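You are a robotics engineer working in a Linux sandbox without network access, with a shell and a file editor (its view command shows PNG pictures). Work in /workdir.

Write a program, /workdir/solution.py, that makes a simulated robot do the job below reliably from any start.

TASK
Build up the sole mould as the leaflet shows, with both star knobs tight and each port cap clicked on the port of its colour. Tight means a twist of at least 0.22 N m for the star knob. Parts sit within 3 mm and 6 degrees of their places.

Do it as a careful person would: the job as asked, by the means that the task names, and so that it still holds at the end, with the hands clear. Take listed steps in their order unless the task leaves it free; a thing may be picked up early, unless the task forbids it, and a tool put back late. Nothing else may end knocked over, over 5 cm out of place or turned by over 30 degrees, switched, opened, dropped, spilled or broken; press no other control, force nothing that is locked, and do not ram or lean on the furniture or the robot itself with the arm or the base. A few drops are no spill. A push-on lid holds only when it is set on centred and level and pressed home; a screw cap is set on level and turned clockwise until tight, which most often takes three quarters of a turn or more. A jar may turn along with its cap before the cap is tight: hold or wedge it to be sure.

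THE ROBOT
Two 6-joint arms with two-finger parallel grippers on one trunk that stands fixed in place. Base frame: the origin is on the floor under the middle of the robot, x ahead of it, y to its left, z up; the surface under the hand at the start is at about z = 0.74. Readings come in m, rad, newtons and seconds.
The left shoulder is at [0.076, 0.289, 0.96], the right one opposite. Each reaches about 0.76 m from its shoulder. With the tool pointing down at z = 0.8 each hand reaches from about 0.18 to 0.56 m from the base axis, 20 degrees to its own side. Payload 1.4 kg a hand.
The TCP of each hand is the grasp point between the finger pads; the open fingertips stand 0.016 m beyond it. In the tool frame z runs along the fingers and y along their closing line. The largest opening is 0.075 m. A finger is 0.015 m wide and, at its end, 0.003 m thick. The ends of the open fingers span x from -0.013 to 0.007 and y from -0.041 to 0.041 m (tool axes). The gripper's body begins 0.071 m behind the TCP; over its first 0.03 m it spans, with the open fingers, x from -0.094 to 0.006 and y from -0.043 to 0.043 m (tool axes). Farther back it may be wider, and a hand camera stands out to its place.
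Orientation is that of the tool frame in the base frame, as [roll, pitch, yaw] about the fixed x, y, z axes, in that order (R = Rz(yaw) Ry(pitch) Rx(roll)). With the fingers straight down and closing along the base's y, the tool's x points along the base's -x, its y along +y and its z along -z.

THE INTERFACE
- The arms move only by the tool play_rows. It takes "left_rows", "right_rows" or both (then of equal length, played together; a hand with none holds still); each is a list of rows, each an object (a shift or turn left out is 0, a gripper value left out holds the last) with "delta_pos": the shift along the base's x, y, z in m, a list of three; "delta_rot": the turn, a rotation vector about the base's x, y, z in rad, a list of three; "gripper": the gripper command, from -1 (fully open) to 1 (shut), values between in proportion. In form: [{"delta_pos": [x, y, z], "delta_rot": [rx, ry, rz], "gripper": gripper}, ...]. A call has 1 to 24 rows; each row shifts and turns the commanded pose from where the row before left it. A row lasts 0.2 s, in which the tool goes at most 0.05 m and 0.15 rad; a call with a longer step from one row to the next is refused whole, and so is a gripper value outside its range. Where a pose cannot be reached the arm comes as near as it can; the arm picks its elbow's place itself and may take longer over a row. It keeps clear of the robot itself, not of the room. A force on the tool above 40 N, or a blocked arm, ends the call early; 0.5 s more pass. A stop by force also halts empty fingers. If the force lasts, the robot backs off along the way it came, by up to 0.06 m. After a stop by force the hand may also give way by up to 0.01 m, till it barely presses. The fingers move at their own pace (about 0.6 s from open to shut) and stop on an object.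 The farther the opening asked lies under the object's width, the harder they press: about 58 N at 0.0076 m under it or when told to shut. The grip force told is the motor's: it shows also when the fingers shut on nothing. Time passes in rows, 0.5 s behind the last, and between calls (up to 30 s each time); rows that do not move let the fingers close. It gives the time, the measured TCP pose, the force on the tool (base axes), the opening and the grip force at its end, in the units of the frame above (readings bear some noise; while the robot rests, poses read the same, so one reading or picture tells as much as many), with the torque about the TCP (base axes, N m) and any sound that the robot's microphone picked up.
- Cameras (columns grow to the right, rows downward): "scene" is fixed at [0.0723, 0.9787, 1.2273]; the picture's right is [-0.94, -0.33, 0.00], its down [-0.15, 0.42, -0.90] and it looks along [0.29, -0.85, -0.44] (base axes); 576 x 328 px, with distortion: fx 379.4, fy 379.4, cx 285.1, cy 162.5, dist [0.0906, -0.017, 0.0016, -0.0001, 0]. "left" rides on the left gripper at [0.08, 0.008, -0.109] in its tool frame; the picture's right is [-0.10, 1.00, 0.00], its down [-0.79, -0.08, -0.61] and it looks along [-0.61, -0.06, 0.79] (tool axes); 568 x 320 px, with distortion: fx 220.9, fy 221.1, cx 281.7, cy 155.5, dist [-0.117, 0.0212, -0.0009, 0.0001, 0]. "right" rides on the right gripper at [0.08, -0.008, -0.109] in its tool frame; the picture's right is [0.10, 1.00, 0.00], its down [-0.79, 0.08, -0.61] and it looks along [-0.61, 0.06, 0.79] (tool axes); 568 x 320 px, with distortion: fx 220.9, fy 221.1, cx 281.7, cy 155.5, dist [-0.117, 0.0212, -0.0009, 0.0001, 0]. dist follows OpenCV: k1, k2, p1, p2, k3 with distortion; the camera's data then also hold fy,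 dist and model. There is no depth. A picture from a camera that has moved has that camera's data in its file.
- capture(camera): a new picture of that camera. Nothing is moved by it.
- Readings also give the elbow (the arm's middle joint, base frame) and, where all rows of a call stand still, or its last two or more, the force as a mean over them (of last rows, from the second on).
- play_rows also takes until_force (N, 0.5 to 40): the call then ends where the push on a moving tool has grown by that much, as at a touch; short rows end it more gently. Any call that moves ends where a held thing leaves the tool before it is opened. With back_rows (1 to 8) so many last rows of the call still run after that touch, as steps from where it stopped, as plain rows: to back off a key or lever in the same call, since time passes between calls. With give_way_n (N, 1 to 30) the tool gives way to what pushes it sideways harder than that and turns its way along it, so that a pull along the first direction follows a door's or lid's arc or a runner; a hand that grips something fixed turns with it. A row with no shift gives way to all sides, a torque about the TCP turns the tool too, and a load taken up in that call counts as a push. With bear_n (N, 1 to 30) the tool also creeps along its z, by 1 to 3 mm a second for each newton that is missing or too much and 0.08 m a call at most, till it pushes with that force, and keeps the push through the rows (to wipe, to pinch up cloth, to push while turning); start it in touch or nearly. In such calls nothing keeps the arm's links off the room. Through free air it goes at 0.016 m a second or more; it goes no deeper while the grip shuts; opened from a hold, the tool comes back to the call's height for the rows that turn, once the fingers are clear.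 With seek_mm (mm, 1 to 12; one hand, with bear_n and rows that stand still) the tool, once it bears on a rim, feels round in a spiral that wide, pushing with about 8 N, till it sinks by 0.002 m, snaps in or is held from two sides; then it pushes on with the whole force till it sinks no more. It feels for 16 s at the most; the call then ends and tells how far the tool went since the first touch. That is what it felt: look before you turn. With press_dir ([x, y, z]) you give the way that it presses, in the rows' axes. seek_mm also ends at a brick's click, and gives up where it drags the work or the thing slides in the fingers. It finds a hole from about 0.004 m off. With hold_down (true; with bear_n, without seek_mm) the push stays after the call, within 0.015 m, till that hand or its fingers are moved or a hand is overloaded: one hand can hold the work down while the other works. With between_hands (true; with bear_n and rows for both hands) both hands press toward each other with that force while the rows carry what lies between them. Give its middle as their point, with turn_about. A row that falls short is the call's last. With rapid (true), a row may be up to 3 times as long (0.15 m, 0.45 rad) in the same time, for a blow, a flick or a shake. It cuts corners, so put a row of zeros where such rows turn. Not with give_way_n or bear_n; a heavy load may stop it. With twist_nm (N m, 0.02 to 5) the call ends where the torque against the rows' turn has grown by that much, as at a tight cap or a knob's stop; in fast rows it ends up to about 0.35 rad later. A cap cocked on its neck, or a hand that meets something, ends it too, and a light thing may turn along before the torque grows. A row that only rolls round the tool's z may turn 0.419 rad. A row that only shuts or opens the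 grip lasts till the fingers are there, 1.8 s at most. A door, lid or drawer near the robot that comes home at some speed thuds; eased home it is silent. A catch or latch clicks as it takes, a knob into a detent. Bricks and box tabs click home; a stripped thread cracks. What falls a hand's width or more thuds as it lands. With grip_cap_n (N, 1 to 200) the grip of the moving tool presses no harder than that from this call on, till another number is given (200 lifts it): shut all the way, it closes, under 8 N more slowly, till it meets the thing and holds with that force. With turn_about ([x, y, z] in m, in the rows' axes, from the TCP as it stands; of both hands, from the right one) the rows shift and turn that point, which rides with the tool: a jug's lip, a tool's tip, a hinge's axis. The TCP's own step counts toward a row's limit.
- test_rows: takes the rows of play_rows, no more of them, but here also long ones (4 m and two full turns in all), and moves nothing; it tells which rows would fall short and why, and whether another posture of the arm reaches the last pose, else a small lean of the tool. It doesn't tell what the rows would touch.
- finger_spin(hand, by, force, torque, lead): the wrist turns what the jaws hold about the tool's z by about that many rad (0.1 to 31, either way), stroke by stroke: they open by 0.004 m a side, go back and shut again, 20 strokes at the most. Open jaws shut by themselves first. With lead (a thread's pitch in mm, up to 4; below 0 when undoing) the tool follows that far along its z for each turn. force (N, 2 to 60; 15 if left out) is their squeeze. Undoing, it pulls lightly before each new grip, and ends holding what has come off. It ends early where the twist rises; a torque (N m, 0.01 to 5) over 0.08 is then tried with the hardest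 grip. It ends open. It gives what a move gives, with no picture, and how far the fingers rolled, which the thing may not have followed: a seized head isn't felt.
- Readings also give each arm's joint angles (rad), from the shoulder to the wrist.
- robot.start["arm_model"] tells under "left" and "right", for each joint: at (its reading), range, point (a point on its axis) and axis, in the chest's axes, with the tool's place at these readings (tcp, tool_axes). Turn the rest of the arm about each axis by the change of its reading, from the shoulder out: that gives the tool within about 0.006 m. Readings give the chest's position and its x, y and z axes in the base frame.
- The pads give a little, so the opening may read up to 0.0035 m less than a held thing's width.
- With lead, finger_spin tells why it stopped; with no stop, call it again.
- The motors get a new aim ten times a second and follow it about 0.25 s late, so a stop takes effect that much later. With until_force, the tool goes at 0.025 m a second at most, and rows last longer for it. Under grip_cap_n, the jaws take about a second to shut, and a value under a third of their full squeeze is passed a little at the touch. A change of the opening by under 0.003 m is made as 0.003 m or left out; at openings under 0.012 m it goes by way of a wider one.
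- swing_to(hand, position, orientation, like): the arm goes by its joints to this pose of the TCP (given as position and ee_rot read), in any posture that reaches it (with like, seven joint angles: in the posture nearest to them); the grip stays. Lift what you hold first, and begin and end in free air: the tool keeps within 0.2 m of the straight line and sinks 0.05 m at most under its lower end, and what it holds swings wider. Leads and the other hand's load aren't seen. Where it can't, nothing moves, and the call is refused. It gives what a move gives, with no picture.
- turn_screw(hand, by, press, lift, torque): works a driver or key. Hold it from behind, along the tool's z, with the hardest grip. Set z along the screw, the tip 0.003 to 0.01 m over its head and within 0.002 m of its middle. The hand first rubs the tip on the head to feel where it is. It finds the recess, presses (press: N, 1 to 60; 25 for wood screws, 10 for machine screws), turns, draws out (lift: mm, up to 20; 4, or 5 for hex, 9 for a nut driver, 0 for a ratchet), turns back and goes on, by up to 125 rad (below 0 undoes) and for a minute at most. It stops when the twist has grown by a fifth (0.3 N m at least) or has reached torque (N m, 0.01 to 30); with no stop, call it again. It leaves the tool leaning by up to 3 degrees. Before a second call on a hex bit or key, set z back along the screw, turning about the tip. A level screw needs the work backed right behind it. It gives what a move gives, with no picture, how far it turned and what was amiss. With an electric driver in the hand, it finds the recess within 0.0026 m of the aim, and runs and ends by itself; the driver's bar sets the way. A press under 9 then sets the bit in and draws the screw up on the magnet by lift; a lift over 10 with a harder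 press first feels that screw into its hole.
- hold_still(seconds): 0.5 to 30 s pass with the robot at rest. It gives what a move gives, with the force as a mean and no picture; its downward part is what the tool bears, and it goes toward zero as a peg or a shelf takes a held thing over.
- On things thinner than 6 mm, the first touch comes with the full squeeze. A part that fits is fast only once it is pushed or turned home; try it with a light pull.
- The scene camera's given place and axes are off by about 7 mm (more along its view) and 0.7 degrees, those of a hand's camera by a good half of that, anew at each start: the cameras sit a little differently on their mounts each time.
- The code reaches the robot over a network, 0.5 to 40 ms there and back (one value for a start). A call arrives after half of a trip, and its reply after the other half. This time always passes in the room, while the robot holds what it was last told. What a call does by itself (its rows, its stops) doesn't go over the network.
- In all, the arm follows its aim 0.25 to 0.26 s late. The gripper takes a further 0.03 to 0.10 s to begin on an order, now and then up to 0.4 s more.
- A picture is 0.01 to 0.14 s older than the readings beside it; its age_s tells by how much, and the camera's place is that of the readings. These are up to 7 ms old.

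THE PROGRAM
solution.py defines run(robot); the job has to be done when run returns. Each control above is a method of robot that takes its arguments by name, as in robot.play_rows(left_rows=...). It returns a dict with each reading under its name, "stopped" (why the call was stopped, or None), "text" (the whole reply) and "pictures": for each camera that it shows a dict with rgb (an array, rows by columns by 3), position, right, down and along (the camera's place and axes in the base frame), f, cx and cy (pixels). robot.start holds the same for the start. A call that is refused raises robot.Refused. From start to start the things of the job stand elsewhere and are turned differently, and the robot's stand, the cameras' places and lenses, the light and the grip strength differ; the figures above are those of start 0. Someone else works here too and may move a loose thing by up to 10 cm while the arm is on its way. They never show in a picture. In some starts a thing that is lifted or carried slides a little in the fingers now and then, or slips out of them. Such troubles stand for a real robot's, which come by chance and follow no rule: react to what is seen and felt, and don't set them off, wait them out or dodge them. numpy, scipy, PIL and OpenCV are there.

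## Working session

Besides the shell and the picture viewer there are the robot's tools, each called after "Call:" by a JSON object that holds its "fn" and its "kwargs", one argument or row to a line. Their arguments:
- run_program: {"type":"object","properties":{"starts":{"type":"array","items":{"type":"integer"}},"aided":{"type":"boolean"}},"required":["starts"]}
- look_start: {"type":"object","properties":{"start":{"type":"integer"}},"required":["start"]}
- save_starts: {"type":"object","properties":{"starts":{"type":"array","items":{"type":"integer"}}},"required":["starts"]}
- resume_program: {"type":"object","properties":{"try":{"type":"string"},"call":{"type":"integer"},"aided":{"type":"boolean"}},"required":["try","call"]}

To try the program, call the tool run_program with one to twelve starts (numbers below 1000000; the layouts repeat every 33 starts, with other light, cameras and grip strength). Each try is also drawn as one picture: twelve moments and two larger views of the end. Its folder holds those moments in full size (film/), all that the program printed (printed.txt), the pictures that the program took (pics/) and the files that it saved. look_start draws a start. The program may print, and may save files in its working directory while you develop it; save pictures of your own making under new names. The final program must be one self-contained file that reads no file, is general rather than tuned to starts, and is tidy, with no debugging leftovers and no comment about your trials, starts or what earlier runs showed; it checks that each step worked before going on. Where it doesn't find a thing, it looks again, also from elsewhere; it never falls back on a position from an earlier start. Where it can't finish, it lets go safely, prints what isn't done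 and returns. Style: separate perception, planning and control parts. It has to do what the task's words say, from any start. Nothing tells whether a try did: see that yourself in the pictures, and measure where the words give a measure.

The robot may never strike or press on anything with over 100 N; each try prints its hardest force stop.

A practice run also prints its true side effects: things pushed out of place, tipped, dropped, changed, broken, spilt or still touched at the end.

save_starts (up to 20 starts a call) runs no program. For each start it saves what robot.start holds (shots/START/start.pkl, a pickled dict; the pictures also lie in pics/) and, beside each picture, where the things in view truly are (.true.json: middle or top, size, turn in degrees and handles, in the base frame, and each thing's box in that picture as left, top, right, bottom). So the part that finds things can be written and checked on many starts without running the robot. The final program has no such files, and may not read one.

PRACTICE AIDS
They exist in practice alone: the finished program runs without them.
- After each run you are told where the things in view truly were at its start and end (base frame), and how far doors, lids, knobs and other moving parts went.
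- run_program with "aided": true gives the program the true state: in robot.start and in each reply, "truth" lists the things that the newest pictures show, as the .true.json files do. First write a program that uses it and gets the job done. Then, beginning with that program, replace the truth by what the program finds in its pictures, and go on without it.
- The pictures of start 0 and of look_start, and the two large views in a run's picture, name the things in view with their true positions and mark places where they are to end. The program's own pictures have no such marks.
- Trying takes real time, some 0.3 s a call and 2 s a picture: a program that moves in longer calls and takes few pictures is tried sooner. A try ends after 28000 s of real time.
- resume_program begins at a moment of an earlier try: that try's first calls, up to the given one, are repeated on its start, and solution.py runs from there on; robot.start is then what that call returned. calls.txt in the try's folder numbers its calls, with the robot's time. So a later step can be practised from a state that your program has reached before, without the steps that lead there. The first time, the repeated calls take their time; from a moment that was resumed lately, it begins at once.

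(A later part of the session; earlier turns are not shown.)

```bash
cd /workdir && cat src/h_job.py
```

```text
# ======================================================================================
# The job
# ======================================================================================

# Tool poses (x, y, z, yaw, tilt) from which each hand surveys the table; the last one is its place of rest.
SURVEY = {
    'right': [(.30, -.22, .90, 0, -15), (.38, -.22, .90, 0, -10), (.46, -.22, .90, 0, 0), (.54, -.20, .90, 0, 18),
              (.48, -.05, .90, 0, 18), (.39, -.05, .90, 0, 0), (.31, -.04, .90, 0, -15), (.32, .07, .94, 30, 12),
              (.40, .04, .92, 100, 10), (.33, .0, .95, 110, 0), (.42, -.12, .92, 90, -10), (.40, -.16, .90, -80, -10),
              (.30, -.44, .95, -30, 0)],
    'left': [(.30, .14, .93, 0, -15), (.40, .14, .93, 0, -3), (.50, .14, .92, 0, 15), (.42, .08, .92, 60, -5),
             (.51, .30, .92, 0, 10), (.40, .30, .96, 0, -4), (.30, .32, .93, 0, -15), (.38, .30, .92, 80, -10),
             (.30, .50, .93, 0, -10), (.39, .50, .93, 0, 0), (.48, .50, .92, 0, 15), (.42, .42, .92, -70, -5),
             (.34, .30, .93, -60, -10), (.28, .52, .95, 35, 0)],
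}
# Where a part is aimed, relative to its seat, in one try after another.
AIMS = np.vstack([np.zeros((2, 2)), circle(0, 0, 1.8, 6)[[0, 3, 1, 4, 2, 5]], circle(0, 0, 3.4, 2)]) * MM
GRAVITY = 9.81
KNOB_PITCH = 1.25 * MM
KNOB_TORQUE = .5     # N m; the leaflet asks for 0.22 at least
CAP_PUSHES = range(6, 39, 4)


def survey_pose(x, y, z, yaw, tilt):
    return tool_pose((x, y, z), yaw * DEG, tilt * DEG)


def show(d):
    return (d * [1e3, 1e3, 1e3, 57.3, 57.3, 57.3]).round(1)


class Lost(Trouble):
    """A part is nowhere to be seen."""


class Job:
    def __init__(self, robot):
        start = robot.start
        calibration = Calibration({hand: Linkage(hand, start['chest position']) for hand in HANDS},
                                  {hand: inv(read_pose(start, hand)) @ picture_pose(start['pictures'][hand]) for hand in HANDS})
        self.scene = Scene(calibration, [step.kind for step in STEPS])
        self.arms = {hand: Arm(robot, hand, calibration) for hand in HANDS}
        self.working, self.to_do = None, list(STEPS)

    def note(self, *words):
        print(*words)

    def keep(self, *things):
        pass

    # ---- getting about and looking -----------------------------------------------------------

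    def survey(self):
        """Pictures the whole table, calibrates the arms from those pictures and finds the parts."""
        views = []
        self.arms['right'].follow([self.arms['right'].linkage.angles(survey_pose(*SURVEY['right'][-1]))])
        for hand, arm in self.arms.items():
            for place in SURVEY[hand]:
                arm.follow([arm.linkage.angles(survey_pose(*place))])
                views.append(arm.look())
        self.scene.calibrate(views)
        self.scene.search(views)
        self.keep('survey', None, views, None)
        for part in self.scene.parts:
            if part.missing:
                self.note('missing', part.name)
                self.follow_hints(part)

    def travel(self, hand, T, opening=None):
        """Takes an arm to a pose over everything, after the other arm has gone to rest."""
        if self.working not in (None, hand):
            self.rest()
        self.working, arm, part = hand, self.arms[hand], self.held_by(hand)
        points = [gripper_skin(round(width, 3)) for width in (arm.width, opening) if width is not None]
        if part:
            radius, corners = part.kind.radius, part.kind.corners
            inner = grid_points(-radius, radius, -radius, radius, .012, corners[:, 2].min())
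            points.append(apply(part.grasp.held, np.vstack([corners, inner[part.kind.shape.solids.distance(inner) < 8 * MM]])))
        for clearance in (CLEARANCE, 4 * CLEARANCE):
            up, onward = Planner(self.scene).way(hand, arm.posture, arm.posture_for(T), np.vstack(points), clearance)
            try:
                if opening is not None and opening > arm.width + 3 * MM and up:
                    arm.follow(up)
                    up = []
                return arm.follow(up + onward, .6 if part or clearance > CLEARANCE else 1., opening)
            except Blocked as trouble:
                self.note(trouble)
                if clearance > CLEARANCE:
                    raise

    def held_by(self, hand):
        return next((part for part in self.scene.parts if part.hand == hand), None)

    def rest(self):
        if self.working:
            self.travel(self.working, survey_pose(*SURVEY[self.working][-1]))
        self.working = None

    def look(self, hand):
        view, part = self.arms[hand].look(), self.held_by(hand)
        self.scene.locate([view])
        view.base = self.scene.follow(view, part.kind.shape.solids.placed(view.tool @ part.grasp.held, 2 * MM) if part else Solids([]))
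        return view

    def close_views(self, point, count, distance, before=(), axis=np.zeros(3)):
        """Adds to some pictures of a place more from near by and from other sides, by choice along an axis."""
        options, views = Planner(self.scene).viewpoints(point, distance), list(before)

        def cost(option):
            strain, hand, T, way = option
            alike = sum(3 * max(0, 1 - norm(way - unit(view.camera[:3, 3] - point))) for view in views)
            return (strain + alike + (np.arccos(way[2]) / DEG - 38) ** 2 / 300 + .5 * (hand != self.working) - 4 * abs(way @ axis)
                    + .1 * norm(self.scene.calibration.angles(hand, T) - self.arms[hand].posture))

        for _ in range(count if options else 0):
            _, hand, T, _ = min(options, key=cost)
            self.travel(hand, T, OPEN)
            views.append(self.look(hand))
        self.scene.locate(views)
        return views

    def overview(self):
        views = []
        for hand in sorted(HANDS, key=lambda hand: hand != self.working):
            for place in SURVEY[hand]:
                self.travel(hand, survey_pose(*place), OPEN)
                views.append(self.look(hand))
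        self.scene.locate(views)
        return views

    # ---- finding a part ------------------------------------------------------------------------

    def inspect(self, part, spot, yaw=None):
        """Looks closely for a part at a spot, and takes its pose from there. Tells whether it is there."""
        kind, scene, expected, views, axis = part.kind, self.scene, part.pose, [], np.zeros(3)
        for count in (2, 1, 1):
            views = self.close_views(spot, count, max(.175, 2 * kind.radius), views, axis)
            finds = [scene.examine(views, part, spot, yaw if kind.symmetry == 1 else None, Relief(scene.fixtures()))]
            if expected is not None:
                finds.append(scene.confirm(views, part, expected, doubt_about(expected, kind.middle, (2, 2, .5), (1, 1, 2))))
            finds = [find for find in finds if find and not scene.taken(kind, find.pose, part)]
            find = max(finds, key=lambda find: find.score, default=None)
            self.note('  inspect', part.name, [f'{f.share:.2f}' for f in finds], find and
                      f'paint {find.paint:.2f} ends {find.ends:.1f} lean {lean_of(find.pose) / DEG:.0f} {(apply(find.pose, kind.middle) - spot) * 1e3}')
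            self.keep('inspect', part.name, views, find.pose if find else shift(*spot))
            if not find or not kind.accepts(find, -.15) or kind.accepts(find, .05) and (not kind.ends or find.ends > .7):
                break
            axis = find.pose[:3, 2] * bool(kind.ends)
        part.pose = None
        if find and kind.accepts(find):
            part.lay(find.pose)
        for other in list(scene.gone(views)):
            if other is not part:
                self.note('  gone', other.name)
                other.pose = None
        return part.loose

    def follow_hints(self, part):
        hints = self.scene.hints.get(part.name, [])
        while hints:
            if self.inspect(part, *hints.pop(0)):
                return True
        return False

    def locate(self, part, step):
        """Finds where a part is now: where it was last, on its seat, near its last place, or anywhere on the table."""
        scene = self.scene

        def check():
            return part.loose and self.inspect(part, part.spot, yaw_of(part.pose)) or self.follow_hints(part)

        by_seat = part.spot is not None and norm((part.spot - apply(scene.base @ step.seat, part.kind.middle))[:2]) < 15 * MM
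        if by_seat and step.kind != 'knob':
            height = self.view_seat(part, step, step.seat)
            if height is not None:
                if not step.fastened:
                    self.check_seat(part, step, step.seat, height)
                return
        if check():
            return
        for distance in (.22, .28) if part.spot is not None else ():
            (x, y, _), reach = part.spot, .65 * distance
            views = self.close_views(part.spot, 4, distance)
            self.keep('near', part.name, views, shift(*part.spot))
            scene.search(views, (x - reach, x + reach, y - reach, y + reach), part)
            if check():
                return
        for _ in range(2):
            views = self.overview()
            self.keep('overview', part.name, views, None)
            scene.search(views, wanted=part)
            if check():
                return
            scene.voids.clear()
        raise Lost(f'the {part.name} is not to be seen')

    # ---- taking and setting down -----------------------------------------------------------------

    def take(self, part, hand, T, grasp):
        arm, kind = self.arms[hand], part.kind
        self.travel(hand, shift(z=HOVER) @ T @ grasp.tool, grasp.opening)
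        view = self.look(hand)
        find = self.scene.confirm([view], part, T, doubt_about(T, kind.middle, (1, 1, .3), (.3, .3, 1)))
        self.note('  before', f'{find.share:.2f} paint {find.paint:.2f}', show(difference(find.pose, T)))
        self.keep('before', part.name, [view], find.pose)
        if not kind.accepts(find, -.12) and find.share < .75:
            raise Trouble(f'the {part.name} is no longer there')
        goal = find.pose @ grasp.tool
        arm.line(shift(z=14 * MM) @ goal)
        arm.line(shift(z=3 * MM) @ goal, 5 * MM)
        arm.settle(goal, .7 * MM)
        self.note('  at grasp', show(difference(goal, arm.tool)))
        held = inv(arm.tool) @ find.pose
        if norm(difference(goal, arm.tool)[:3]) > 4 * MM or not -6 * MM < arm.close() - grasp.width < 5 * MM:
            self.note('  missed', arm.width)
            self.scene.mishaps.append(goal)
            self.scene.voids += [apply(find.pose, kind.middle)] * (arm.width < 3 * MM)
            arm.open(grasp.opening)
            arm.line(shift(z=HOVER) @ goal)
            raise Trouble(f'the fingers missed the {part.name}')
        self.note('  width', arm.width, grasp.width)
        part.hand, part.grasp = hand, grasp._replace(tool=inv(shift(y=-(held @ grasp.contact)[1, 3]) @ held))
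        part.down = -arm.tool[2, :3]
        arm.hold(kind.mass)
        arm.bear(shift(z=HOVER) @ arm.tool, -kind.mass * GRAVITY, stride=8 * MM)
        self.check_grasp(part, (1, .5, .5), (1.5, 2, 3))

    def check_grasp(self, part, mm=(.5, .3, .5), degrees=(.5, 1, 1)):
        """Looks how a part sits between the fingers. Gives the base's pose as the same picture shows it.

        What looks like a slide has to show against a second background too.
        """
        arm, views, doubt = self.arms[part.hand], [self.look(part.hand)], spread(np.array(mm), np.array(degrees))
        steady, slid = self.scene.in_hand(views, part, doubt)
        if slid and not part.kind.mass:
            T = arm.tool
            arm.lift(20 * MM)
            views.append(self.look(part.hand))
            arm.line(T, 7 * MM)
            steady, slid = self.scene.in_hand(views, part, doubt)
        find, view = slid or steady, views[0]
        self.note('  in hand', len(views), 'SLID' if slid else '', f'{find.share:.2f} p{find.paint:.2f} e{find.ends:.1f}', show(difference(find.pose @ part.grasp.contact, part.grasp.held @ part.grasp.contact)),
                  'base', None if view.base is None else show(difference(view.base, self.scene.base))[:3])
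        self.keep('hand', part.name, views, view.tool @ find.pose)
        part.grasp, part.down = part.grasp._replace(tool=inv(find.pose)), -view.tool[2, :3]
        return self.scene.base if view.base is None else view.base

    def correct_grasp(self, part, rise):
        """Takes note that a held part is higher than it looks: it is nearer to the camera, along the same ray."""
        tool, T = self.arms[part.hand].tool, self.held_pose(part)
        ray = apply(T, part.kind.middle) - (tool @ self.scene.calibration.mount(part.hand))[:3, 3]
        part.grasp = part.grasp._replace(tool=inv(shift(*ray * rise / min(ray[2], -.6 * norm(ray))) @ T) @ tool)

    def held_pose(self, part):
        return self.arms[part.hand].tool @ part.grasp.held

    def let_go(self, part):
        """Takes the strain out of the arm, opens the fingers and lifts them clear."""
        arm = self.arms[part.hand]
        arm.bear(arm.tool, part.kind.mass * GRAVITY)
        part.lay(self.held_pose(part))
        part.hand = None
        arm.open(min(part.grasp.opening, part.grasp.width + 14 * MM))
        arm.line(shift(z=HOVER) @ arm.tool, 10 * MM)

    def set_down(self, part, T):
        arm, kind = self.arms[part.hand], part.kind
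        self.travel(part.hand, shift(z=25 * MM) @ T @ part.grasp.tool)
        self.check_grasp(part)
        arm.line(shift(z=7 * MM) @ T @ part.grasp.tool)
        arm.lower(T @ part.grasp.tool, apply(T, kind.middle), lambda height: 0)
        self.let_go(part)
        pitch = min(kind.rests, key=lambda pitch: abs(pitch - lean_of(T)))
        part.lay(kind.resting(*part.spot[:2], apply(T, kind.corners)[:, 2].min(),
                              np.arctan2(-T[1, 2], -T[0, 2]) if np.sin(pitch) > .1 else yaw_of(T), pitch))

    def put_aside(self, part):
        """Frees the hand of a part: on a free spot if there is one, else on whatever lies below."""
        try:
            self.set_down(part, Route(Planner(self.scene, part), part).aside(part.hand, part.grasp))
        except Dropped:
            self.lose(part)
        except Trouble:
            T = self.held_pose(part)
            corners = apply(T, part.kind.corners)
            T = shift(z=(self.scene.relief().at(corners) - corners[:, 2]).max()) @ T
            self.arms[part.hand].lower(T @ part.grasp.tool, apply(T, part.kind.middle), lambda height: 0)
            self.let_go(part)

    def lose(self, part):
        """Takes note that a part has left the fingers, and lifts them."""
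        arm, spot = self.arms[part.hand], apply(self.held_pose(part), part.kind.middle)
        part.pose, part.hand, part.spot = None, None, np.r_[spot[:2], self.scene.relief().at(spot) + .01]
        arm.hold(None)
        arm.lift(20 * MM)

    # ---- fitting a part ----------------------------------------------------------------------------

    def insert(self, part, step, seat):
        """Brings a held part onto its seat, given in the base's frame. Tells whether it went there."""
        arm, scene, heavy = self.arms[part.hand], self.scene, part.kind.mass > 0
        self.travel(part.hand, shift(z=step.hover) @ scene.base @ seat @ part.grasp.tool)
        self.check_grasp(part)
        entered = 0
        for aim in AIMS:
            arm.line(shift(z=step.entry + 8 * MM) @ scene.base @ seat @ part.grasp.tool, 5 * MM)
            seen = self.check_grasp(part) @ seat
            T = shift(*apply(turn(2, yaw_of(arm.tool)), (*aim, 0))) @ seen
            above = shift(z=step.entry + 2.5 * MM) @ T @ part.grasp.tool
            if arm.settle(above, .4 * MM, 4) > 4 * MM:
                self.note('  stuck over seat', show(difference(arm.tool, above)))
                break
            self.note('  over seat', show(difference(self.held_pose(part), shift(z=step.entry) @ T)))
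            arm.snapped = False
            height = arm.lower(T @ part.grasp.tool, apply(T, part.kind.middle), lambda height: 0 if height < 0 else 2 if heavy else 4,
                               step.engaged - 2 * MM if heavy else step.release or -np.inf)
            if part.name == 'knob':
                fitted = self.start_thread(part, shift(z=height) @ T)
            elif part.name.endswith('cap'):
                fitted = height < step.engaged and self.click_on(part, T)
            else:
                fitted = height < step.engaged and (not heavy or self.work_down(part, step, seen))
            self.note('  fitted', fitted, round(height * 1e3, 1))
            if fitted:
                return True
            arm.bear(shift(z=step.entry + 5 * MM) @ T @ part.grasp.tool, stride=5 * MM)
            entered += height < step.engaged
            if entered > 2:
                break
            if height > step.engaged and not heavy and 3 * MM < abs(step.entry - MM - height) < 8 * MM:
                self.note('  corrected')
                self.correct_grasp(part, .7 * (step.entry - MM - height))
        arm.bear(shift(z=step.hover) @ scene.base @ seat @ part.grasp.tool, stride=5 * MM)
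        scene.mishaps.append(scene.base @ seat @ part.grasp.tool)
        return False

    def work_down(self, part, step, T):
        """Takes a ring or the plate down its pins; a ring is kept to the outside. Tells whether it lies flat on its seat."""
        arm, outward = self.arms[part.hand], T[:3, 1] * np.sign(step.seat[1, 3])
        for _ in range(4):
            arm.stir(T @ part.grasp.tool, apply(T, part.kind.middle), 2 * outward)
            self.check_grasp(part)
            held = self.held_pose(part)
            height = (apply(held, part.kind.middle) - apply(T, part.kind.middle))[2]
            self.note('  worked down', round(height * 1e3, 1), show(difference(held, T)))
            if height < 2.5 * MM and lean_of(held) < 1.8 * DEG:
                return True
            arm.bear(shift(z=min(height + 10 * MM, step.engaged - 3 * MM)) @ T @ part.grasp.tool)
        return False

    def click_on(self, part, T):
        """Pushes a cap home until it is heard to snap. Tells whether it is fast."""
        arm, at = self.arms[part.hand], apply(T, part.kind.middle)
        for push in CAP_PUSHES:
            if arm.snapped or arm.bear(shift(z=-MM) @ T @ part.grasp.tool, push, at):
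                break
            self.note(f'    push {push}', arm.snapped, arm.reply[part.hand + '_wrist_force'], show(difference(self.held_pose(part), T)))
        return arm.snapped or arm.is_held_down()

    def start_thread(self, part, T):
        """Turns a knob that stands on its stud, and tells by a light pull whether the thread has taken."""
        arm = self.arms[part.hand]
        arm.sweep([T @ shift(z=-2 * MM) @ turn(2, -angle) @ part.grasp.tool for angle in np.arange(STROKE_STEP, FIRST_TURN, STROKE_STEP)], 3.)
        return arm.is_held_down()

    def press(self, part, seat, height):
        """Pushes a part that stands too high down with the fingertips."""
        top = apply(self.scene.base @ seat, (0, 0, part.kind.corners[:, 2].max()))
        hand, T = Planner(self.scene, part).poke(top, part.kind.bore)
        arm = self.arms[hand]
        self.travel(hand, shift(z=height + 25 * MM) @ T, part.kind.bore)
        self.look(hand)
        arm.line(shift(z=height + 6 * MM) @ T, 5 * MM)
        arm.settle(shift(z=height + 4 * MM) @ T)
        arm.lower(T, top, lambda height: 10 * (height > 0))
        arm.bear(shift(z=25 * MM) @ T, stride=8 * MM)

    def view_seat(self, part, step, seat):
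        """Looks from several sides for a part on or over its seat. Gives its height there, or None."""
        kind, scene = part.kind, self.scene
        part.lay(shift(z=step.entry) @ scene.base @ seat)
        views = [self.look(self.working)]
        for count, least in zip((1, 2), (.4, .25) if kind.paint == 'steel' else (.6, .45)):
            views = self.close_views(apply(scene.base @ seat, kind.middle), count, max(.175, 2 * kind.radius), views)
            find, height = scene.on_seat(views, part, seat, step.entry + 4 * MM)
            self.note('  on seat', len(views), f'{find.share:.2f} paint {find.paint:.2f} ends {find.ends:.1f} height {height * 1e3:.1f}')
            self.keep('seated', part.name, views, find.pose)
            if find.share > least and height < step.play:
                break
        if find.share < (least if height < step.play else .45) or find.ends < -.7:
            return None
        part.lay(find.pose)
        return height

    def check_seat(self, part, step, seat, height):
        """Takes a part that was seen at some height over its seat for seated, if need be after pressing it home."""
        for _ in range(0 if part.kind.mass else 2):
            if height is not None and height > step.play:
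                self.press(part, seat, height)
                height = self.view_seat(part, step, seat)
        if height is not None and height < step.play:
            part.seat = shift(z=step.entry * (part.name == 'knob')) @ seat

    def choose(self, step):
        """Of several like parts, the one that lies as far to the left as this seat does among theirs."""
        parts = [p for p in self.scene.parts if p.name == step.kind and p.seat is None]
        seats = sorted([s for s in STEPS if s.kind == step.kind][-len(parts):], key=lambda s: (self.scene.base @ s.seat)[1, 3])
        parts.sort(key=lambda p: 0 if p.spot is None else p.spot[1])
        return next(part for part, other in zip(parts, seats) if other is step)

    def carry(self, part, step):
        """Takes a part one stage on its way: onto its seat, or to a spot where it can be taken better."""
        for tight in (False, True):
            route = Route(Planner(self.scene, part, tight), part, step)
            cost, hand, T, grasp = route.pick()
            if np.isfinite(cost):
                break
        else:
            raise Trouble(f'no way to take the {part.name} to its seat')
        self.note(part.name, hand, f'tight {tight} cost {cost:.1f} tilt {np.arccos(-(T @ grasp.tool)[2, 2]) / DEG:.0f} touch {grasp.touch * 1e3}')
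        self.take(part, hand, T, grasp)
        at_seat, T = route.put(hand, part.grasp)
        if not at_seat:
            return self.set_down(part, T)
        seat = step.seat @ inv(route.seat) @ T
        if not self.insert(part, step, seat):
            raise Trouble(f'the {part.name} does not go in')
        seat = seat @ turn(2, yaw_of(inv(self.scene.base @ seat) @ self.held_pose(part)) * (part.name == 'knob'))
        self.let_go(part)
        self.check_seat(part, step, seat, self.view_seat(part, step, seat))

    def install(self, step):
        """Seats the part of one step, and gives that part."""
        part, self.scene.mishaps, self.scene.voids = self.choose(step), [], []
        for _ in range(12):
            try:
                self.locate(part, step)
                if part.seat is None:
                    self.carry(part, step)
            except Lost:
                raise
            except Dropped as trouble:
                self.note(trouble)
                self.lose(part)
            except Trouble as trouble:
                self.note(trouble)
                if part.hand:
                    self.put_aside(part)
            if part.seat is not None:
                return part
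        raise Trouble(f'the {part.name} does not go onto its seat')

    # ---- clamping ----------------------------------------------------------------------------------

    def turn_knob(self, part, most):
        """Turns a knob clockwise, stroke by stroke, by an angle or until it is tight. Tells whether it is tight."""
        hand, tools = Planner(self.scene, part).stroke(part.kind, self.scene.base @ part.seat)
        arm, opening, tight = self.arms[hand], part.kind.grips[0][1] + GAP, False
        self.travel(hand, shift(z=HOVER) @ self.scene.base @ part.seat @ tools[0], opening)
        seen = self.look(hand).base
        base = self.scene.base if seen is None else seen
        while most > 0 and not tight:
            stroke = base @ part.seat @ tools[:2 + int(most / STROKE_STEP)]
            arm.line(shift(z=3 * MM) @ stroke[0])
            arm.settle(stroke[0], .7 * MM)
            if abs(arm.close() - part.kind.grips[0][1]) > 6 * MM:
                raise Trouble('the fingers missed the knob')
            turned, tight = arm.twist(stroke[1:], KNOB_TORQUE)
            self.note('  stroke', round(turned / DEG), tight, arm.width, arm.reply[hand + '_moment'][2])
            most -= max(turned, STROKE_STEP)
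            part.seat = shift(z=-turned / (2 * np.pi) * KNOB_PITCH) @ part.seat
            arm.bear(arm.tool)
            arm.open(opening)
            if most > 0 and not tight:
                arm.follow([arm.posture_for(shift(z=3 * MM) @ T) for T in stroke[::-1]])
        arm.line(shift(z=HOVER) @ arm.tool, 10 * MM)
        return tight

    def clamp(self, knobs, steps):
        """Tightens the knobs in turn. One is run down first, or the other would lever the plate up."""
        self.turn_knob(knobs[1], 4.5 * 2 * np.pi)
        for index in (0, 1, 0, 1):
            for _ in range(3):
                tight = self.turn_knob(knobs[index], 8 * 2 * np.pi)
                height = knobs[index].seat[2, 3] - steps[index].seat[2, 3]
                self.note('knob', index, tight, round(height * 1e3, 1))
                if not tight or height < 2.5 * MM:
                    break
            if not tight or height > 2.5 * MM:
                raise Trouble('a knob does not get tight')

    # ---- the whole job -------------------------------------------------------------------------------

    def build(self):
        self.survey()
        while self.to_do:
            steps = [step for step in self.to_do if step.kind == self.to_do[0].kind]
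            parts = [self.install(step) for step in steps]
            if steps[0].kind == 'knob':
                self.clamp(parts, steps)
            del self.to_do[:len(steps)]

    def stand_clear(self):
        for part in self.scene.parts:
            if part.hand:
                self.put_aside(part)
        if self.working:
            self.arms[self.working].open(self.arms[self.working].width + 10 * MM)
        self.rest()


def run(robot):
    job = Job(robot)
    for stage in (job.build, job.stand_clear):
        try:
            stage()
        except (Trouble, robot.Refused) as trouble:
            print(f'Stopped: {trouble}.')
    print('Not done: ' + ', '.join(step.kind for step in job.to_do) if job.to_do else 'The mould is built up.')
```

```bash
cd /workdir && cat src/c_mould.py; cat src/f_planning.py
```

```text
BASE_HEIGHT, BOARD_HEIGHT = 22, 8
SOLE = np.array([(26.9, 28.8), (15.2, 27.4), (3.5, 25.7), (-8.2, 23.9), (-20, 22.9), (-31.8, 22.7), (-43.6, 22.3),
                 (-55.4, 21.1), (-66.3, 16.8), (-73.6, 7.8), (-74.8, -3.9), (-69.5, -14.2), (-59.4, -20.2),
                 (-47.8, -22.2), (-36, -22.9), (-24.2, -23.7), (-12.4, -24.7), (-.7, -26), (11.1, -27.6),
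                 (22.8, -28.6), (34.6, -28.2), (46.3, -26.1), (57.3, -21.8), (66.7, -14.8), (73.3, -5),
                 (75.5, 6.5), (71.3, 17.3), (61.8, 24.1), (50.5, 27.4), (38.7, 28.8)])
PIN_HOLES = [(x, y) for x in (-80, 80) for y in (-42, 42)]
STUDS = [(-113, 0), (113, 0)]
PORTS = {'red': (-118, -56), 'blue': (118, -56)}
DOWELS = [(-62, 0), (-40, 0), (-18, 0), (12, 0), (34, 3), (60, 3)]
RACK_PINS, RACK_SPRUE, RACK_HEIGHT = [(115, y) for y in (100, 58, 16, -26)], (115, -85), 14


def smooth(outline, n):
    spline = CubicSpline(np.arange(len(outline) + 1), np.vstack([outline, outline[:1]]), bc_type='periodic')
    return spline(np.arange(n) * len(outline) / n)


def base_shape():
    """The mould base; its origin is the middle of its top, x runs from heel to toe."""
    shape = Shape().prism(box(-135, 135, -75, 75), -20, 0, 6, crease=False).rim(smooth(SOLE, 90), .3, 99)
    for x, y in PIN_HOLES:
        shape.hole(x, y, 5.33, 0)
    for x, y in PORTS.values():
        shape.rim(circle(x, y, 13.72), .45, 99).block(circle(x, y, 4.8, 8), 0, 14)
    for x, y in STUDS:
        shape.block(circle(x, y, 4.3, 8), 0, 48)
    for x, y in DOWELS:
        shape.block(circle(x, y, 3.3, 6), 0, 9)
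    return shape


def board_shape(depth, width):
    return Shape().prism(box(-depth / 2, depth / 2, -width / 2, width / 2), -BOARD_HEIGHT, 0, 8, crease=False)


def sole_outline(grown):
    points = smooth(SOLE, 400)
    return points + grown * unit(np.roll(points, -1, 0) - np.roll(points, 1, 0))[:, ::-1] * (1, -1)


def sole_side(side):
    """One long side of the inserts' outline, from heel to toe."""
    points = sole_outline(-.2)
    points = np.roll(points, -points[:, 0].argmin(), 0)
    tip = points[:, 0].argmax()
    return points[:tip + 1] if side < 0 else np.vstack([points[tip:], points[:1]])[::-1]


def resampled(line, step):
    lengths = np.r_[0, np.cumsum(norm(np.diff(line, axis=0)))]
    at = np.linspace(0, lengths[-1], max(2, round(lengths[-1] / step) + 1))
    return np.c_[np.interp(at, lengths, line[:, 0]), np.interp(at, lengths, line[:, 1])]


def insert_shape(x0, x1, holes):
    """The piece of the sole between two cuts, centred between them."""
    sides = [sole_side(side) for side in (-1, 1)]
    sides = [np.c_[x, np.interp(x, *s.T)] for s in sides for x in [np.linspace(max(x0, s[0, 0]), min(x1, s[-1, 0]), 300)]]
    middle = np.array([(x0 + x1) / 2, 0])
    fine, coarse = (np.vstack([resampled(sides[0], step), resampled(sides[1], step)[::-1]]) - middle for step in (3, 14))
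    fine = fine[norm(fine - np.roll(fine, 1, 0)) > .1]
    shape = Shape().rim(fine, 12, 3).rim(fine, 0, 3, -1).block(coarse, 0, 12)
    for x, y, radius in holes:
        shape.hole(x - middle[0], y, radius, 12).hole(x - middle[0], y, radius, 0, -1)
    return shape


def ring_shape(side):
    """The side ring on the base's -y or +y side; its origin lies midway between its holes."""
    points = sole_outline(1.1)
    points = np.roll(points, -np.argmax(points[:, 1] * side < 0), 0)
    curve = resampled(points[points[:, 1] * side > .25], 4)[::-1]
    outline = np.vstack([curve, np.array([(94.9, .25), (94.9, 54.87), (-94.9, 54.87), (-94.9, .25)]) * side]) - (0, 42 * side)
    shape = Shape().rim(outline, 24, 4).rim(outline, 0, 8, -1)
    steps = np.vstack([(-95 * side, .25 * side), resampled(curve, 16), (95 * side, .25 * side)]) - (0, 42 * side)
    for a, b in zip(steps, steps[1:]):
        shape.block([a, b, (b[0], 13 * side), (a[0], 13 * side)], 0, 24)
    for x in (-80, 80):
        shape.hole(x, 0, 5.5, 24)
    return shape


def plate_shape():
    """The core plate; its origin is the middle of the face that rests on the rings."""
    half = np.array([(95, -55), (95, -15), (127, -15), (127, 15), (95, 15), (95, 55)])
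    shape = Shape().rim(np.vstack([half, -half]), 8, 6).rim(np.vstack([half, -half]), 0, 12, -1)
    shape.block(box(-95, 95, -55, 55), 0, 8).block(box(-127, 127, -15, 15), 0, 8).block(SOLE[::3] * .9, -8, 0)
    for x, y, radius in [(*p, 5.5) for p in PIN_HOLES] + [(*p, 4.6) for p in STUDS] + [(50, 0, 6.3)]:
        shape.hole(x, y, radius, 8)
    shape.prism(box(-39.5, 21, -7.7, 7.7), 21.2, 35, 3, crease=False)
    return shape.block(box(-39, -29, -5, 5), 8, 21).block(box(9, 19, -5, 5), 8, 21)


def knob_shape():
    shape, arc = Shape().cylinder(9, 0, 11, (.5, .5)), np.linspace(-75, 75, 6) * DEG
    centres = circle(0, 0, 10, 5)
    outline = np.array([c + 8.15 * np.array([np.cos(k * 72 * DEG + a), np.sin(k * 72 * DEG + a)])
                        for k, c in enumerate(centres) for a in arc])
    shape.rim(outline, 24.4, 99, 1, False).rim(outline, 11.6, 99, -1, False)
    for centre in centres:
        shape.barrels.append(np.r_[centre, 8, 11.6, 24.4] * MM)
        shape.block(circle(*centre, 8, 8), 11, 25)
    return shape.block(centres, 11, 25).hole(0, 0, 4, 0, -1)


def leaflet_shape():
    """The leaflet on its stand, as steps; its origin is the middle of its lower edge."""
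    shape = Shape()
    for k in range(15):
        shape.block(box(10 * k - 4, 170, -216, 216), 0, 20 * k + 22)
    return shape


class Kind:
    """What the parts of one kind have in common.

    symmetry: how many turns about its z axis look alike (0: round). rests: the pitches, in degrees,
    at which it can lie on a level surface. grips: across which faces it is held, as middle, axis of the
    closing line, and width. leeway: how far it may lean when it is let go and still right itself.
    props: how high above the surface it may lie. ends: the heights of the end with a spot in its middle and of
    the plain end, and a radius outside that spot. painted: which of its solids have the paint.
    """

    def __init__(self, shape, paint, symmetry, rests, grips, mass=0., leeway=0, props=(0,), ends=None, slotted=False,
                 painted=slice(None), bore=0):
        self.shape, self.paint, self.symmetry, self.mass = shape, paint, symmetry, mass
        self.leeway, self.props, self.ends, self.slotted = leeway * DEG, np.array(props) * MM, ends, slotted
        self.rests, self.bore = np.array(rests) * DEG, bore * MM
        lines = {'x': turn(2, np.pi / 2), 'y': np.eye(4), 'z': turn(0, np.pi / 2)}
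        self.grips = [(shift(*np.array(middle) * MM) @ lines[axis], width * MM) for middle, axis, width in grips]
        self.corners = np.vstack(shape.corners)
        self.middle = (self.corners.min(0) + self.corners.max(0)) / 2
        self.radius = norm(self.corners - self.middle).max()
        self.body = np.vstack([.7 * corners + .3 * corners.mean(0) for corners in shape.corners[painted]])

    def accepts(self, find, margin=0.):
        return find.paint > .4 and find.share > (.78 if self.paint == 'metal' else .48) + margin

    def resting(self, x, y, level, yaw, pitch):
        """Its pose when it lies with its middle over a point."""
        R = turn(2, yaw) @ turn(1, -pitch)
        middle = apply(R, self.middle)
        return shift(x - middle[0], y - middle[1], level - apply(R, self.corners)[:, 2].min()) @ R

    def yaws(self, pitch, step):
        """The turns about the vertical that look different at that pitch."""
        repeats = self.symmetry if abs(np.sin(pitch)) < .1 else 1
        return np.arange(0, 2 * np.pi / repeats - 1e-6, step) if repeats else [0.]


def round_grips(width, heights, length=None):
    """Grips across a round part at some heights, and from end to end."""
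    return [((0, 0, z), 'y', width) for z in heights] + ([((0, 0, length / 2), 'z', length)] if length else [])


def cap_kind(colour):
    shape = Shape().cylinder(8.85, 0, 23.2, upper=(.6, .6)).hole(0, 0, 4.85, 0, -1)
    return Kind(shape, colour, 0, (0, 90, 180), round_grips(17.7, (13, 17), 23.2), leeway=18, ends=(0, 23.2, 6.8))


KINDS = {
    'heel': Kind(insert_shape(-76.5, -28.5, [(-62, 0, 3.4), (-40, 0, 3.4)]), 'metal', 1, (0,),
                 [((9, 0, 7), 'y', 44.5), ((.7, -1, 7), 'x', 46.5)], slotted=True),
    'waist': Kind(insert_shape(-27.5, 21.5, [(-18, 0, 3.4), (-3, 0, 7.35), (12, 0, 3.4)]), 'metal', 1, (0,),
                  [((0, -.3, 7), 'y', 52), ((0, 0, 7), 'x', 49)], slotted=True, bore=24),
    'toe': Kind(insert_shape(22.5, 76.5, [(34, 3, 3.4), (60, 3, 3.4)]), 'metal', 1, (0,),
                [((-13, .4, 7), 'y', 57), ((-.6, 4, 7), 'x', 52.8)], slotted=True),
    'vent': Kind(Shape().cylinder(6.95, 0, 13.2, (1, 1), (.5, .5)).rim(circle(0, 0, 3.6, 10), 13.2, 99), 'brass', 0, (0, 90, 180),
                 round_grips(13.8, (4, 7, 10), 13.2), leeway=22, ends=(13.2, 0, 5.2)),
    'pin': Kind(Shape().cylinder(5, 0, 58, (1.3, 2), (1.5, 3)), 'steel', 0, (0, 90), round_grips(10, (34, 44), 58)),
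    'outer ring': Kind(ring_shape(-1), 'metal', 1, (0,), [((0, 1.7, 19), 'y', 29.5)], mass=.45),
    'inner ring': Kind(ring_shape(1), 'metal', 1, (0,), [((0, -2, 19), 'y', 30)], mass=.45),
    'plate': Kind(plate_shape(), 'metal', 1, (0,), [((0, 0, 28), 'y', 15.6), ((-9.2, 0, 28), 'x', 60.5)],
                  mass=.6, painted=slice(2), props=(5, 0)),
    'sprue': Kind(Shape().cylinder(5.9, 0, 8, (1.8, 1.8)).cylinder(12, 8, 22).hole(0, 0, 7, 22), 'brass', 0, (0, 50, 90, 180),
                  round_grips(24, (12, 15)) + [((4, 0, 11), 'z', 22)], leeway=8, bore=16),
    'collar': Kind(Shape().cylinder(11.9, 0, 8).hole(0, 0, 4.65, 8).hole(0, 0, 4.65, 0, -1), 'slate', 0, (0, 90),
                   round_grips(24, (5, 6)) + [((8, 0, 4), 'z', 8)], leeway=30, bore=14),
    'knob': Kind(knob_shape(), 'black', 5, (0, 58, 90, 180), [((.95, 0, 18), 'x', 34.1), ((2, 0, 18), 'y', 35), ((3, 0, 12.5), 'z', 25)],
                 leeway=12, painted=slice(1, None)),
    'red cap': cap_kind('red'),
    'blue cap': cap_kind('blue'),
}
LEAFLET = leaflet_shape()
LANDMARKS = {
    'base': base_shape(),
    'parts board': board_shape(300, 260).block(box(99.5, 131.5, -120, 120), 0, RACK_HEIGHT),
    'plates board': board_shape(310, 270),
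}

# The leaflet's steps: the kind of part and its seat on the base, then heights above that seat: where the part
# first touches, below which it is past all rims, and where it is let go.
class Step(namedtuple('Step', 'kind seat entry engaged release')):
    @property
    def fastened(self):
        return self.kind == 'knob' or self.kind.endswith('cap')

    @property
    def hover(self):
        return self.entry + 22 * MM

    @property
    def play(self):
        return self.entry + 2.5 * MM if self.kind == 'knob' else 3.5 * MM if self.fastened else 2.2 * MM


STEPS = [Step(kind, shift(*np.array(seat) * MM), *np.array(heights) * MM) for kind, seat, heights in [
    ('heel', (-52.5, 0, 0), (9, 4, 0)),
    ('waist', (-3, 0, 0), (12, 4.5, 0)),
    ('toe', (49.5, 0, 0), (12, 4.5, 0)),
    ('vent', (-3, 0, 0), (12, 8, 6.5)),
    *[('pin', (*hole, -16), (16, 9, 0)) for hole in PIN_HOLES],
    ('outer ring', (0, -42, 0), (42, 33, 0)),
    ('inner ring', (0, 42, 0), (42, 33, 0)),
    ('plate', (0, 0, 24), (24, 20, 0)),
    ('sprue', (50, 0, 24), (8, 4, 0)),
    *[('collar', (*stud, 32), (16, 10, 0)) for stud in STUDS],
    *[('knob', (*stud, 40), (8, 5, 0)) for stud in STUDS],
    *[(colour + ' cap', (*port, 0), (14, 10, 0)) for colour, port in PORTS.items()]]]


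# ======================================================================================
# Planning
# ======================================================================================

HOVER = 40 * MM
CLEARANCE = 14 * MM
GAP = 18 * MM                   # by so much the fingers open wider than a part
CLUTTER = TABLE + 38 * MM       # a part that has not been found may reach this high
STROKE_STEP = .135
STROKE_ROWS = 24
FIRST_TURN = 70 * DEG           # a knob is turned at least this far before it is first let go
SLACKS = np.array([0, 2, 4, 8]) * MM
MARGINS = ((0, np.inf), (2, 5), (5, .6))        # how near the gripper comes to other things (mm), and the price of that
TIGHT_MARGINS = ((-2, np.inf), (0, 3), (2, 1))
TOUCHES = np.array([(0, 0, 3), (0, 0, 8), (0, 0, 11), (0, 0, 13), (3, 0, 13)]) * MM


class Grasp(namedtuple('Grasp', 'tool touch width opening')):
    """The tool's pose in a part's frame, where in the tool frame the fingers touch, and their gap on and off the part."""

    @property
    def contact(self):
        return self.tool @ shift(*self.touch)

    @property
    def held(self):
        return inv(self.tool)

    @property
    def cost(self):
        return (self.touch[2] / (16 * MM)) ** 2 + abs(self.touch[0]) / (6 * MM)


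def closing_skin(width, opening):
    """The opened gripper, and the room that its fingertips sweep as they close on a part of that width."""
    tips = [skin[skin[:, 2] > 0] for skin in (gripper_skin(width), gripper_skin((width + opening) / 2))]
    return np.vstack([gripper_skin(opening), *tips])


@functools.cache
def grasps_for(kind, gap):
    """The ways to hold a part: each grip, from each direction round the closing line, more or less deep."""
    tumbles, grasps = len(kind.rests) > 1, []
    for grip, width in kind.grips:
        endwise = abs(grip[2, 1]) > .5
        angles = np.arange(-165, 181, 15) if endwise else np.arange(-172.5, 181, 7.5) if tumbles else np.arange(-45, 46, 7.5)
        if endwise and not kind.symmetry:
            angles = (-90, -30, 0, 30, 90)
        opening = min(OPEN, width + gap)
        skins = np.vstack([gripper_skin(opening), gripper_skin(width + 8 * MM)])
        for side, angle, touch in itertools.product((0, np.pi) if kind.symmetry or endwise else (0,), angles, TOUCHES):
            tool = grip @ turn(2, side) @ tool_pose((0, 0, 0), 0, angle * DEG) @ shift(*-touch)
            if kind.shape.solids.distance(apply(tool, skins)).min() > 1.5 * MM:
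                grasps.append(Grasp(tool, touch, width, opening))
    return grasps


def spins_of(kind):
    """Turns about its z axis that leave a part as it was."""
    count = kind.symmetry or 24
    return np.array([turn(2, 2 * np.pi * k / count) for k in range(count)])


def levelled(kind, T):
    """The same pose of a round part, with its y axis level."""
    return T if kind.symmetry or lean_of(T) < 3 * DEG else T @ turn(2, np.arctan2(T[2, 1], T[2, 0]))


class Planner:
    """Rates tool poses and finds ways for the arms, against the scene as it stands. In a tight place it keeps less distance."""

    def __init__(self, scene, but=None, tight=False):
        self.scene, self.calibration = scene, scene.calibration
        self.relief, self.gap = scene.relief(but), 6 * MM if tight else GAP
        self.margins = [(self.relief.widened(margin * MM), price) for margin, price in (TIGHT_MARGINS if tight else MARGINS)]
        self.wide, self.safe = self.relief.widened(12 * MM), self.relief.widened(12 * MM)
        self.safe.height = np.maximum(self.safe.height, CLUTTER)

    def costs(self, hand, tools, skin, hover):
        """What it costs to come down to each of a stack of tool poses; infinite where that cannot be."""
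        linkage, flat_tools = self.calibration.linkages[hand], tools.reshape(-1, 4, 4)
        tilt = np.arccos(np.clip(-flat_tools[:, 2, 2], -1, 1))
        roll = abs(flat_tools[:, 2, 1])
        cost = np.where((tilt < 58 * DEG) & (roll < .4), (tilt / (35 * DEG)) ** 2 + 2 * roll, np.inf)
        ok = np.isfinite(cost)
        cost[ok] += np.maximum(*(linkage.strain(self.calibration.angles(hand, shift(z=lift) @ flat_tools[ok])) for lift in (0, hover)))
        tips = skin[:, 2] > -12 * MM
        for relief, price in self.margins:
            ok = np.isfinite(cost)
            room = np.minimum((relief.clearance(flat_tools[ok], skin[tips]) - 1.2 * MM) / (1.5 * MM),
                              (relief.clearance(flat_tools[ok], skin[~tips]) - 3 * MM) / (5 * MM))
            cost[ok] += np.where(room > 0, np.maximum(1 - room, 0) ** 2 / len(self.margins), price)
        for T in self.scene.mishaps:
            cost += 2.5 * (norm(flat_tools[:, :3, 3] - T[:3, 3]) < .02) * (np.tensordot(flat_tools[:, :3, :3], T[:3, :3]) > 1 + 2 * np.cos(20 * DEG))
        return cost.reshape(tools.shape[:-2])

    def room(self, hand, postures, points):
        tools = np.array([self.calibration.true_frames(hand, q, 0)[-1] for q in postures])
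        return self.safe.clearance(tools, points).min()

    def way(self, hand, start, goal, points, clearance):
        """Postures that lead up from one posture, then over everything to another; points ride on the tool."""
        raised = self.calibration.linkages[hand].raised
        lifts = [next((h for h in np.arange(0, .16, .01) if self.room(hand, [raised(q, h)], points) > clearance), .1)
                 for q in (start, goal)]
        most, best = 0, None
        for more, detour in itertools.product(np.arange(0, .15, .02), (False, True)):
            up, down = ([raised(q, h) for h in np.linspace(0, lift + more, 1 + int(np.ceil((lift + more) / .03)))]
                        for q, lift in zip((start, goal), lifts))
            middle = [np.r_[q[0], .25, 1.5, 1.2, q[4:]] for q in (up[-1], down[-1])] * detour
            across = [up[-1], *middle, down[-1]]
            room = self.room(hand, np.vstack([np.linspace(a, b, 3 + int(norm(b - a) / .06)) for a, b in zip(across, across[1:])]), points)
            if room > most:
                most, best = room, (up[1:], middle + down[::-1])
            if room > clearance:
                break
        if best is None:
            raise Trouble(f'no clear way for the {hand} arm')
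        return best

    def poke(self, point, opening):
        """The hand and the tool pose with which to set the fingertips on a point."""
        tips = [(tilt, (FINGER[0, 2 if tilt > 0 else 1] if tilt else FINGER[0, 1:3].mean(), 0, FINGER[0, 0])) for tilt in range(-10, 41, 10)]
        tools = np.array([tool_pose(point, yaw * DEG, tilt * DEG) @ shift(*-np.array(tip) * MM) for yaw in range(0, 360, 15) for tilt, tip in tips])
        costs = {hand: self.costs(hand, shift(z=6 * MM) @ tools, gripper_skin(opening), hover=25 * MM) for hand in HANDS}
        hand = min(HANDS, key=lambda hand: costs[hand].min())
        if not np.isfinite(costs[hand].min()):
            raise Trouble('no room for the fingertips')
        return hand, tools[costs[hand].argmin()]

    def stroke(self, kind, seat):
        """The hand and its tool poses, in the seat's frame, for the longest clockwise turn that it can give a knob."""
        (grip, width), best = kind.grips[0], (-np.inf, None, None)
        for hand, tilt in itertools.product(HANDS, np.arange(-10, 41, 10) * DEG):
            tools = np.array([tool_pose((0, 0, grip[2, 3]), yaw, tilt) @ shift(z=-5 * MM) for yaw in np.arange(0, -4 * np.pi, -STROKE_STEP)])
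            easy = self.costs(hand, seat @ tools, closing_skin(width, width + GAP), hover=15 * MM) < .35 + (tilt / (35 * DEG)) ** 2
            ends = np.flatnonzero(np.diff(np.r_[0, easy, 0])).reshape(-1, 2)
            for first, last in ends:
                if (last - first) * STROKE_STEP - 3 * abs(tilt) > best[0] and last - first > 3:
                    best = (last - first) * STROKE_STEP - 3 * abs(tilt), hand, tools[max(first, (first + last - STROKE_ROWS) // 2):last][:STROKE_ROWS + 1]
        if best[1] is None:
            raise Trouble('no room to turn the knob')
        return best[1:]

    def viewpoints(self, point, distance):
        """Tool poses from which a hand's camera sees a point at about that distance, with their costs."""
        found = []
        for hand, farther in itertools.product(HANDS, (0, .015, .03, .05)):
            camera = self.calibration.mount(hand)
            aims = [shift(*-apply(camera, unit(np.array([x, -.22, 1])) * (distance + farther))) for x in (-.4, 0, .4)]
            tools = np.array([tool_pose(point, yaw * DEG, tilt * DEG) @ aim for aim in aims
                              for yaw in range(0, 360, 15) for tilt in range(-30, 31, 10)])
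            tools = tools[np.isfinite(self.calibration.linkages[hand].strain(self.calibration.angles(hand, tools)))]
            tools = tools[self.safe.clearance(tools, gripper_skin(OPEN)) > CLEARANCE + MM]
            cost = self.costs(hand, tools, gripper_skin(OPEN), hover=0) + farther / .025
            found += [(c, hand, T, unit((T @ camera)[:3, 3] - point)) for c, T in zip(cost, tools) if np.isfinite(c)]
        return found


class Route:
    """How a part gets to its seat: at once, or by way of free spots where it is set down and taken anew."""

    def __init__(self, planner, part, step=None):
        self.planner, self.part, self.kind, self.step = planner, part, part.kind, step
        self.seat = step and planner.scene.base @ shift(z=step.release) @ step.seat
        self.regrasp = 6. if part.name == 'pin' else 3.
        self.grasps = grasps_for(self.kind, planner.gap)
        self.stations, self.onward = [], None

    def rate(self, hand, poses, grasps, slacks=(0,), hover=HOVER):
        """Costs by pose of the part and by grasp; poses is a stack for all grasps, or one for each.

        At a price, the tool may stay higher by one of the slacks.
        """
        tools = poses.reshape(len(poses), -1, 4, 4) @ np.array([g.tool for g in grasps])
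        cost, widths = np.empty(tools.shape[:2]), np.array([g.width for g in grasps])
        for width, opening in {(g.width, g.opening) for g in grasps}:
            alike, skin = widths == width, closing_skin(width, opening)
            cost[:, alike] = np.min([self.planner.costs(hand, shift(z=slack) @ tools[:, alike], skin, hover) + slack / (2 * MM)
                                     for slack in slacks], 0)
        return cost

    def free_spots(self, T):
        """Level places, not too close together, that have room for the part in the attitude of pose T."""
        planner, radius = self.planner, self.kind.radius
        outline = hull(apply(T, self.kind.corners)[:, :2])
        foot = grid_points(-radius, radius, -radius, radius, min(radius / 3, .012))
        foot = foot[(foot[:, :2] @ outline[:, :2].T + outline[:, 2]).max(1) < 4 * MM]
        points, under = self.places, self.places[:, None] + foot
        free = (planner.wide.at(under).max(1) < points[:, 2] + MM) & (self.sunk.at(under).min(1) > points[:, 2] - MM)
        points, spots = points[free], []
        points = points[planner.scene.on_table(points[:, None] + foot, .02).all(1)]
        while len(points) and len(spots) < 8:
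            spots.append(points[0])
            points = points[norm(points - points[0]) > .06]
        return spots

    def list_places(self):
        """Points on the table and the boards; the uncrowded ones between the arms come first."""
        relief = self.planner.relief
        points = grid_points(.24, .56, -.3, .6, .01)
        points[:, 2] = relief.at(points)
        points = points[points[:, 2] < TABLE + (BOARD_HEIGHT + 1) * MM]
        crowding = (relief.at(points[:, None] + grid_points(-.05, .05, -.05, .05, .01)) - points[:, 2:]).clip(0, .03).mean(1)
        self.places = points[np.argsort(norm(points[:, :2] - (.35, 0)) + 30 * crowding)]
        self.sunk = relief.widened(-6 * MM)

    def leaning(self, poses, grasps):
        """By pose and grasp, how a part is let go to come to rest in that pose; it may lean to spare the hand a steep tilt."""
        contacts = np.array([g.contact for g in grasps])
        placed = poses[:, None] @ contacts
        tilt = np.arctan2(-placed[..., 2, 0], -placed[..., 2, 2])
        lean = np.sign(tilt) * np.clip(abs(tilt) - 30 * DEG, 0, self.kind.leeway)
        turns = np.tile(np.eye(4), (*lean.shape, 1, 1))
        turns[..., :3, :3] = Rotation.from_rotvec(lean.reshape(-1, 1) * (0, 1, 0)).as_matrix().reshape(*lean.shape, 3, 3)
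        leant = placed @ turns @ np.linalg.inv(contacts)
        leant[..., 2, 3] = -(leant[..., 2, :3] @ self.kind.corners.T).min(-1)
        return leant

    def put_costs(self, hand, grasps, slacks=(0,)):
        """For each station and grasp, the cost and the pose of setting the part down there."""
        costs, poses = [], []
        for variants, spots in self.stations:
            options = self.leaning(variants, grasps)
            askew = np.arccos(np.clip((options[..., 2, :3] * variants[:, None, 2, :3]).sum(-1), -1, 1))
            for spot in spots:
                cost = self.rate(hand, shift(*spot) @ options, grasps, slacks) + 3 * askew
                costs.append(cost.min(0))
                poses.append(shift(*spot) @ options[cost.argmin(0), np.arange(len(grasps))])
        return np.array(costs), np.array(poses)

    def add_stations(self, pitch):
        """Adds free spots at which the part can rest at that pitch."""
        for yaw in self.kind.yaws(pitch, 30 * DEG if pitch or self.kind.symmetry == 1 else np.pi):
            T = self.kind.resting(0, 0, 0, yaw, pitch)
            self.stations.append((T @ spins_of(self.kind), self.free_spots(T)[:4 if pitch else 8]))

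    def plan_stations(self, pitch):
        """Adds stations, and finds what it costs to go on from each."""
        self.list_places()
        self.add_stations(pitch)
        poses = [shift(*spot) @ variants for variants, spots in self.stations for spot in spots]
        if not poses:
            raise Trouble('no free spot on the table')
        take = {h: np.array([self.rate(h, T, self.grasps).min(0) for T in poses]) + [g.cost for g in self.grasps] for h in HANDS}
        put = {h: self.put_costs(h, self.grasps)[0] for h in HANDS}
        for _ in range(3):
            self.onward = self.regrasp + np.min([(take[h] + self.holding[h]).min(1) for h in HANDS], 0)
            self.holding = {h: np.minimum(self.holding[h], (put[h] + self.onward[:, None]).min(0)) for h in HANDS}

    def seat_costs(self, hand, grasps, slacks=(0,)):
        """Costs by spin and grasp. A push along the fingers is the surest."""
        slant = np.array([np.arccos(np.clip(-g.tool[2, 2], -1, 1)) for g in grasps])
        turns = (0, -FIRST_TURN / 2, -FIRST_TURN) if self.part.name == 'knob' else (0,)
        hover = max(HOVER, self.step.hover - self.step.release)
        costs = [self.rate(hand, self.seat @ turn(2, angle) @ spins_of(self.kind), grasps, slacks, hover) for angle in turns]
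        return np.mean(costs, 0) + (slant / (30 * DEG)) ** 2

    def pick(self):
        """The cost of the best route, and the hand, the part's pose and the grasp that it begins with."""
        poses = levelled(self.kind, self.part.pose) @ spins_of(self.kind)
        first = {h: self.rate(h, poses, self.grasps) + [g.cost for g in self.grasps] for h in HANDS}
        self.holding = {h: self.seat_costs(h, self.grasps).min(0) for h in HANDS}
        for stops, pitch in enumerate((0, np.pi / 2) if lean_of(self.part.pose) > 45 * DEG else (0,), 1):
            if min((first[h] + self.holding[h]).min() for h in HANDS) > stops * (self.regrasp + 1.5):
                self.plan_stations(pitch)
        hand = min(HANDS, key=lambda h: (first[h] + self.holding[h]).min())
        total = first[hand] + self.holding[hand]
        spin, index = np.unravel_index(total.argmin(), total.shape)
        return total.min(), hand, poses[spin], self.grasps[index]

    def aside(self, hand, grasp):
        """The easiest pose in which to set a held part down on a free spot."""
        self.list_places()
        for pitch in self.kind.rests[::-1] if self.part.name == 'pin' else self.kind.rests:
            self.add_stations(pitch)
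            cost, poses = self.put_costs(hand, [grasp], SLACKS)
            if cost.min(initial=np.inf) < 6:
                break
        if not np.isfinite(cost.min(initial=np.inf)):
            raise Trouble(f'no place to put the {self.part.name}')
        return poses[cost.argmin(), 0]

    def put(self, hand, grasp):
        """Where a held part goes next: whether that is its seat, and its pose there."""
        seat = self.seat_costs(hand, [grasp], SLACKS[:2] if self.step.fastened else SLACKS)[:, 0]
        if not self.stations and not np.isfinite(seat.min()):
            self.plan_stations(0)
        if self.stations:
            cost, poses = self.put_costs(hand, [grasp], SLACKS)
            total = cost[:, 0] + np.minimum(self.onward, 50)
            if total.min() < seat.min():
                return False, poses[total.argmin(), 0]
        if not np.isfinite(seat.min()):
            raise Trouble(f'no place to put the {self.part.name}')
        return True, self.seat @ spins_of(self.kind)[seat.argmin()]
```

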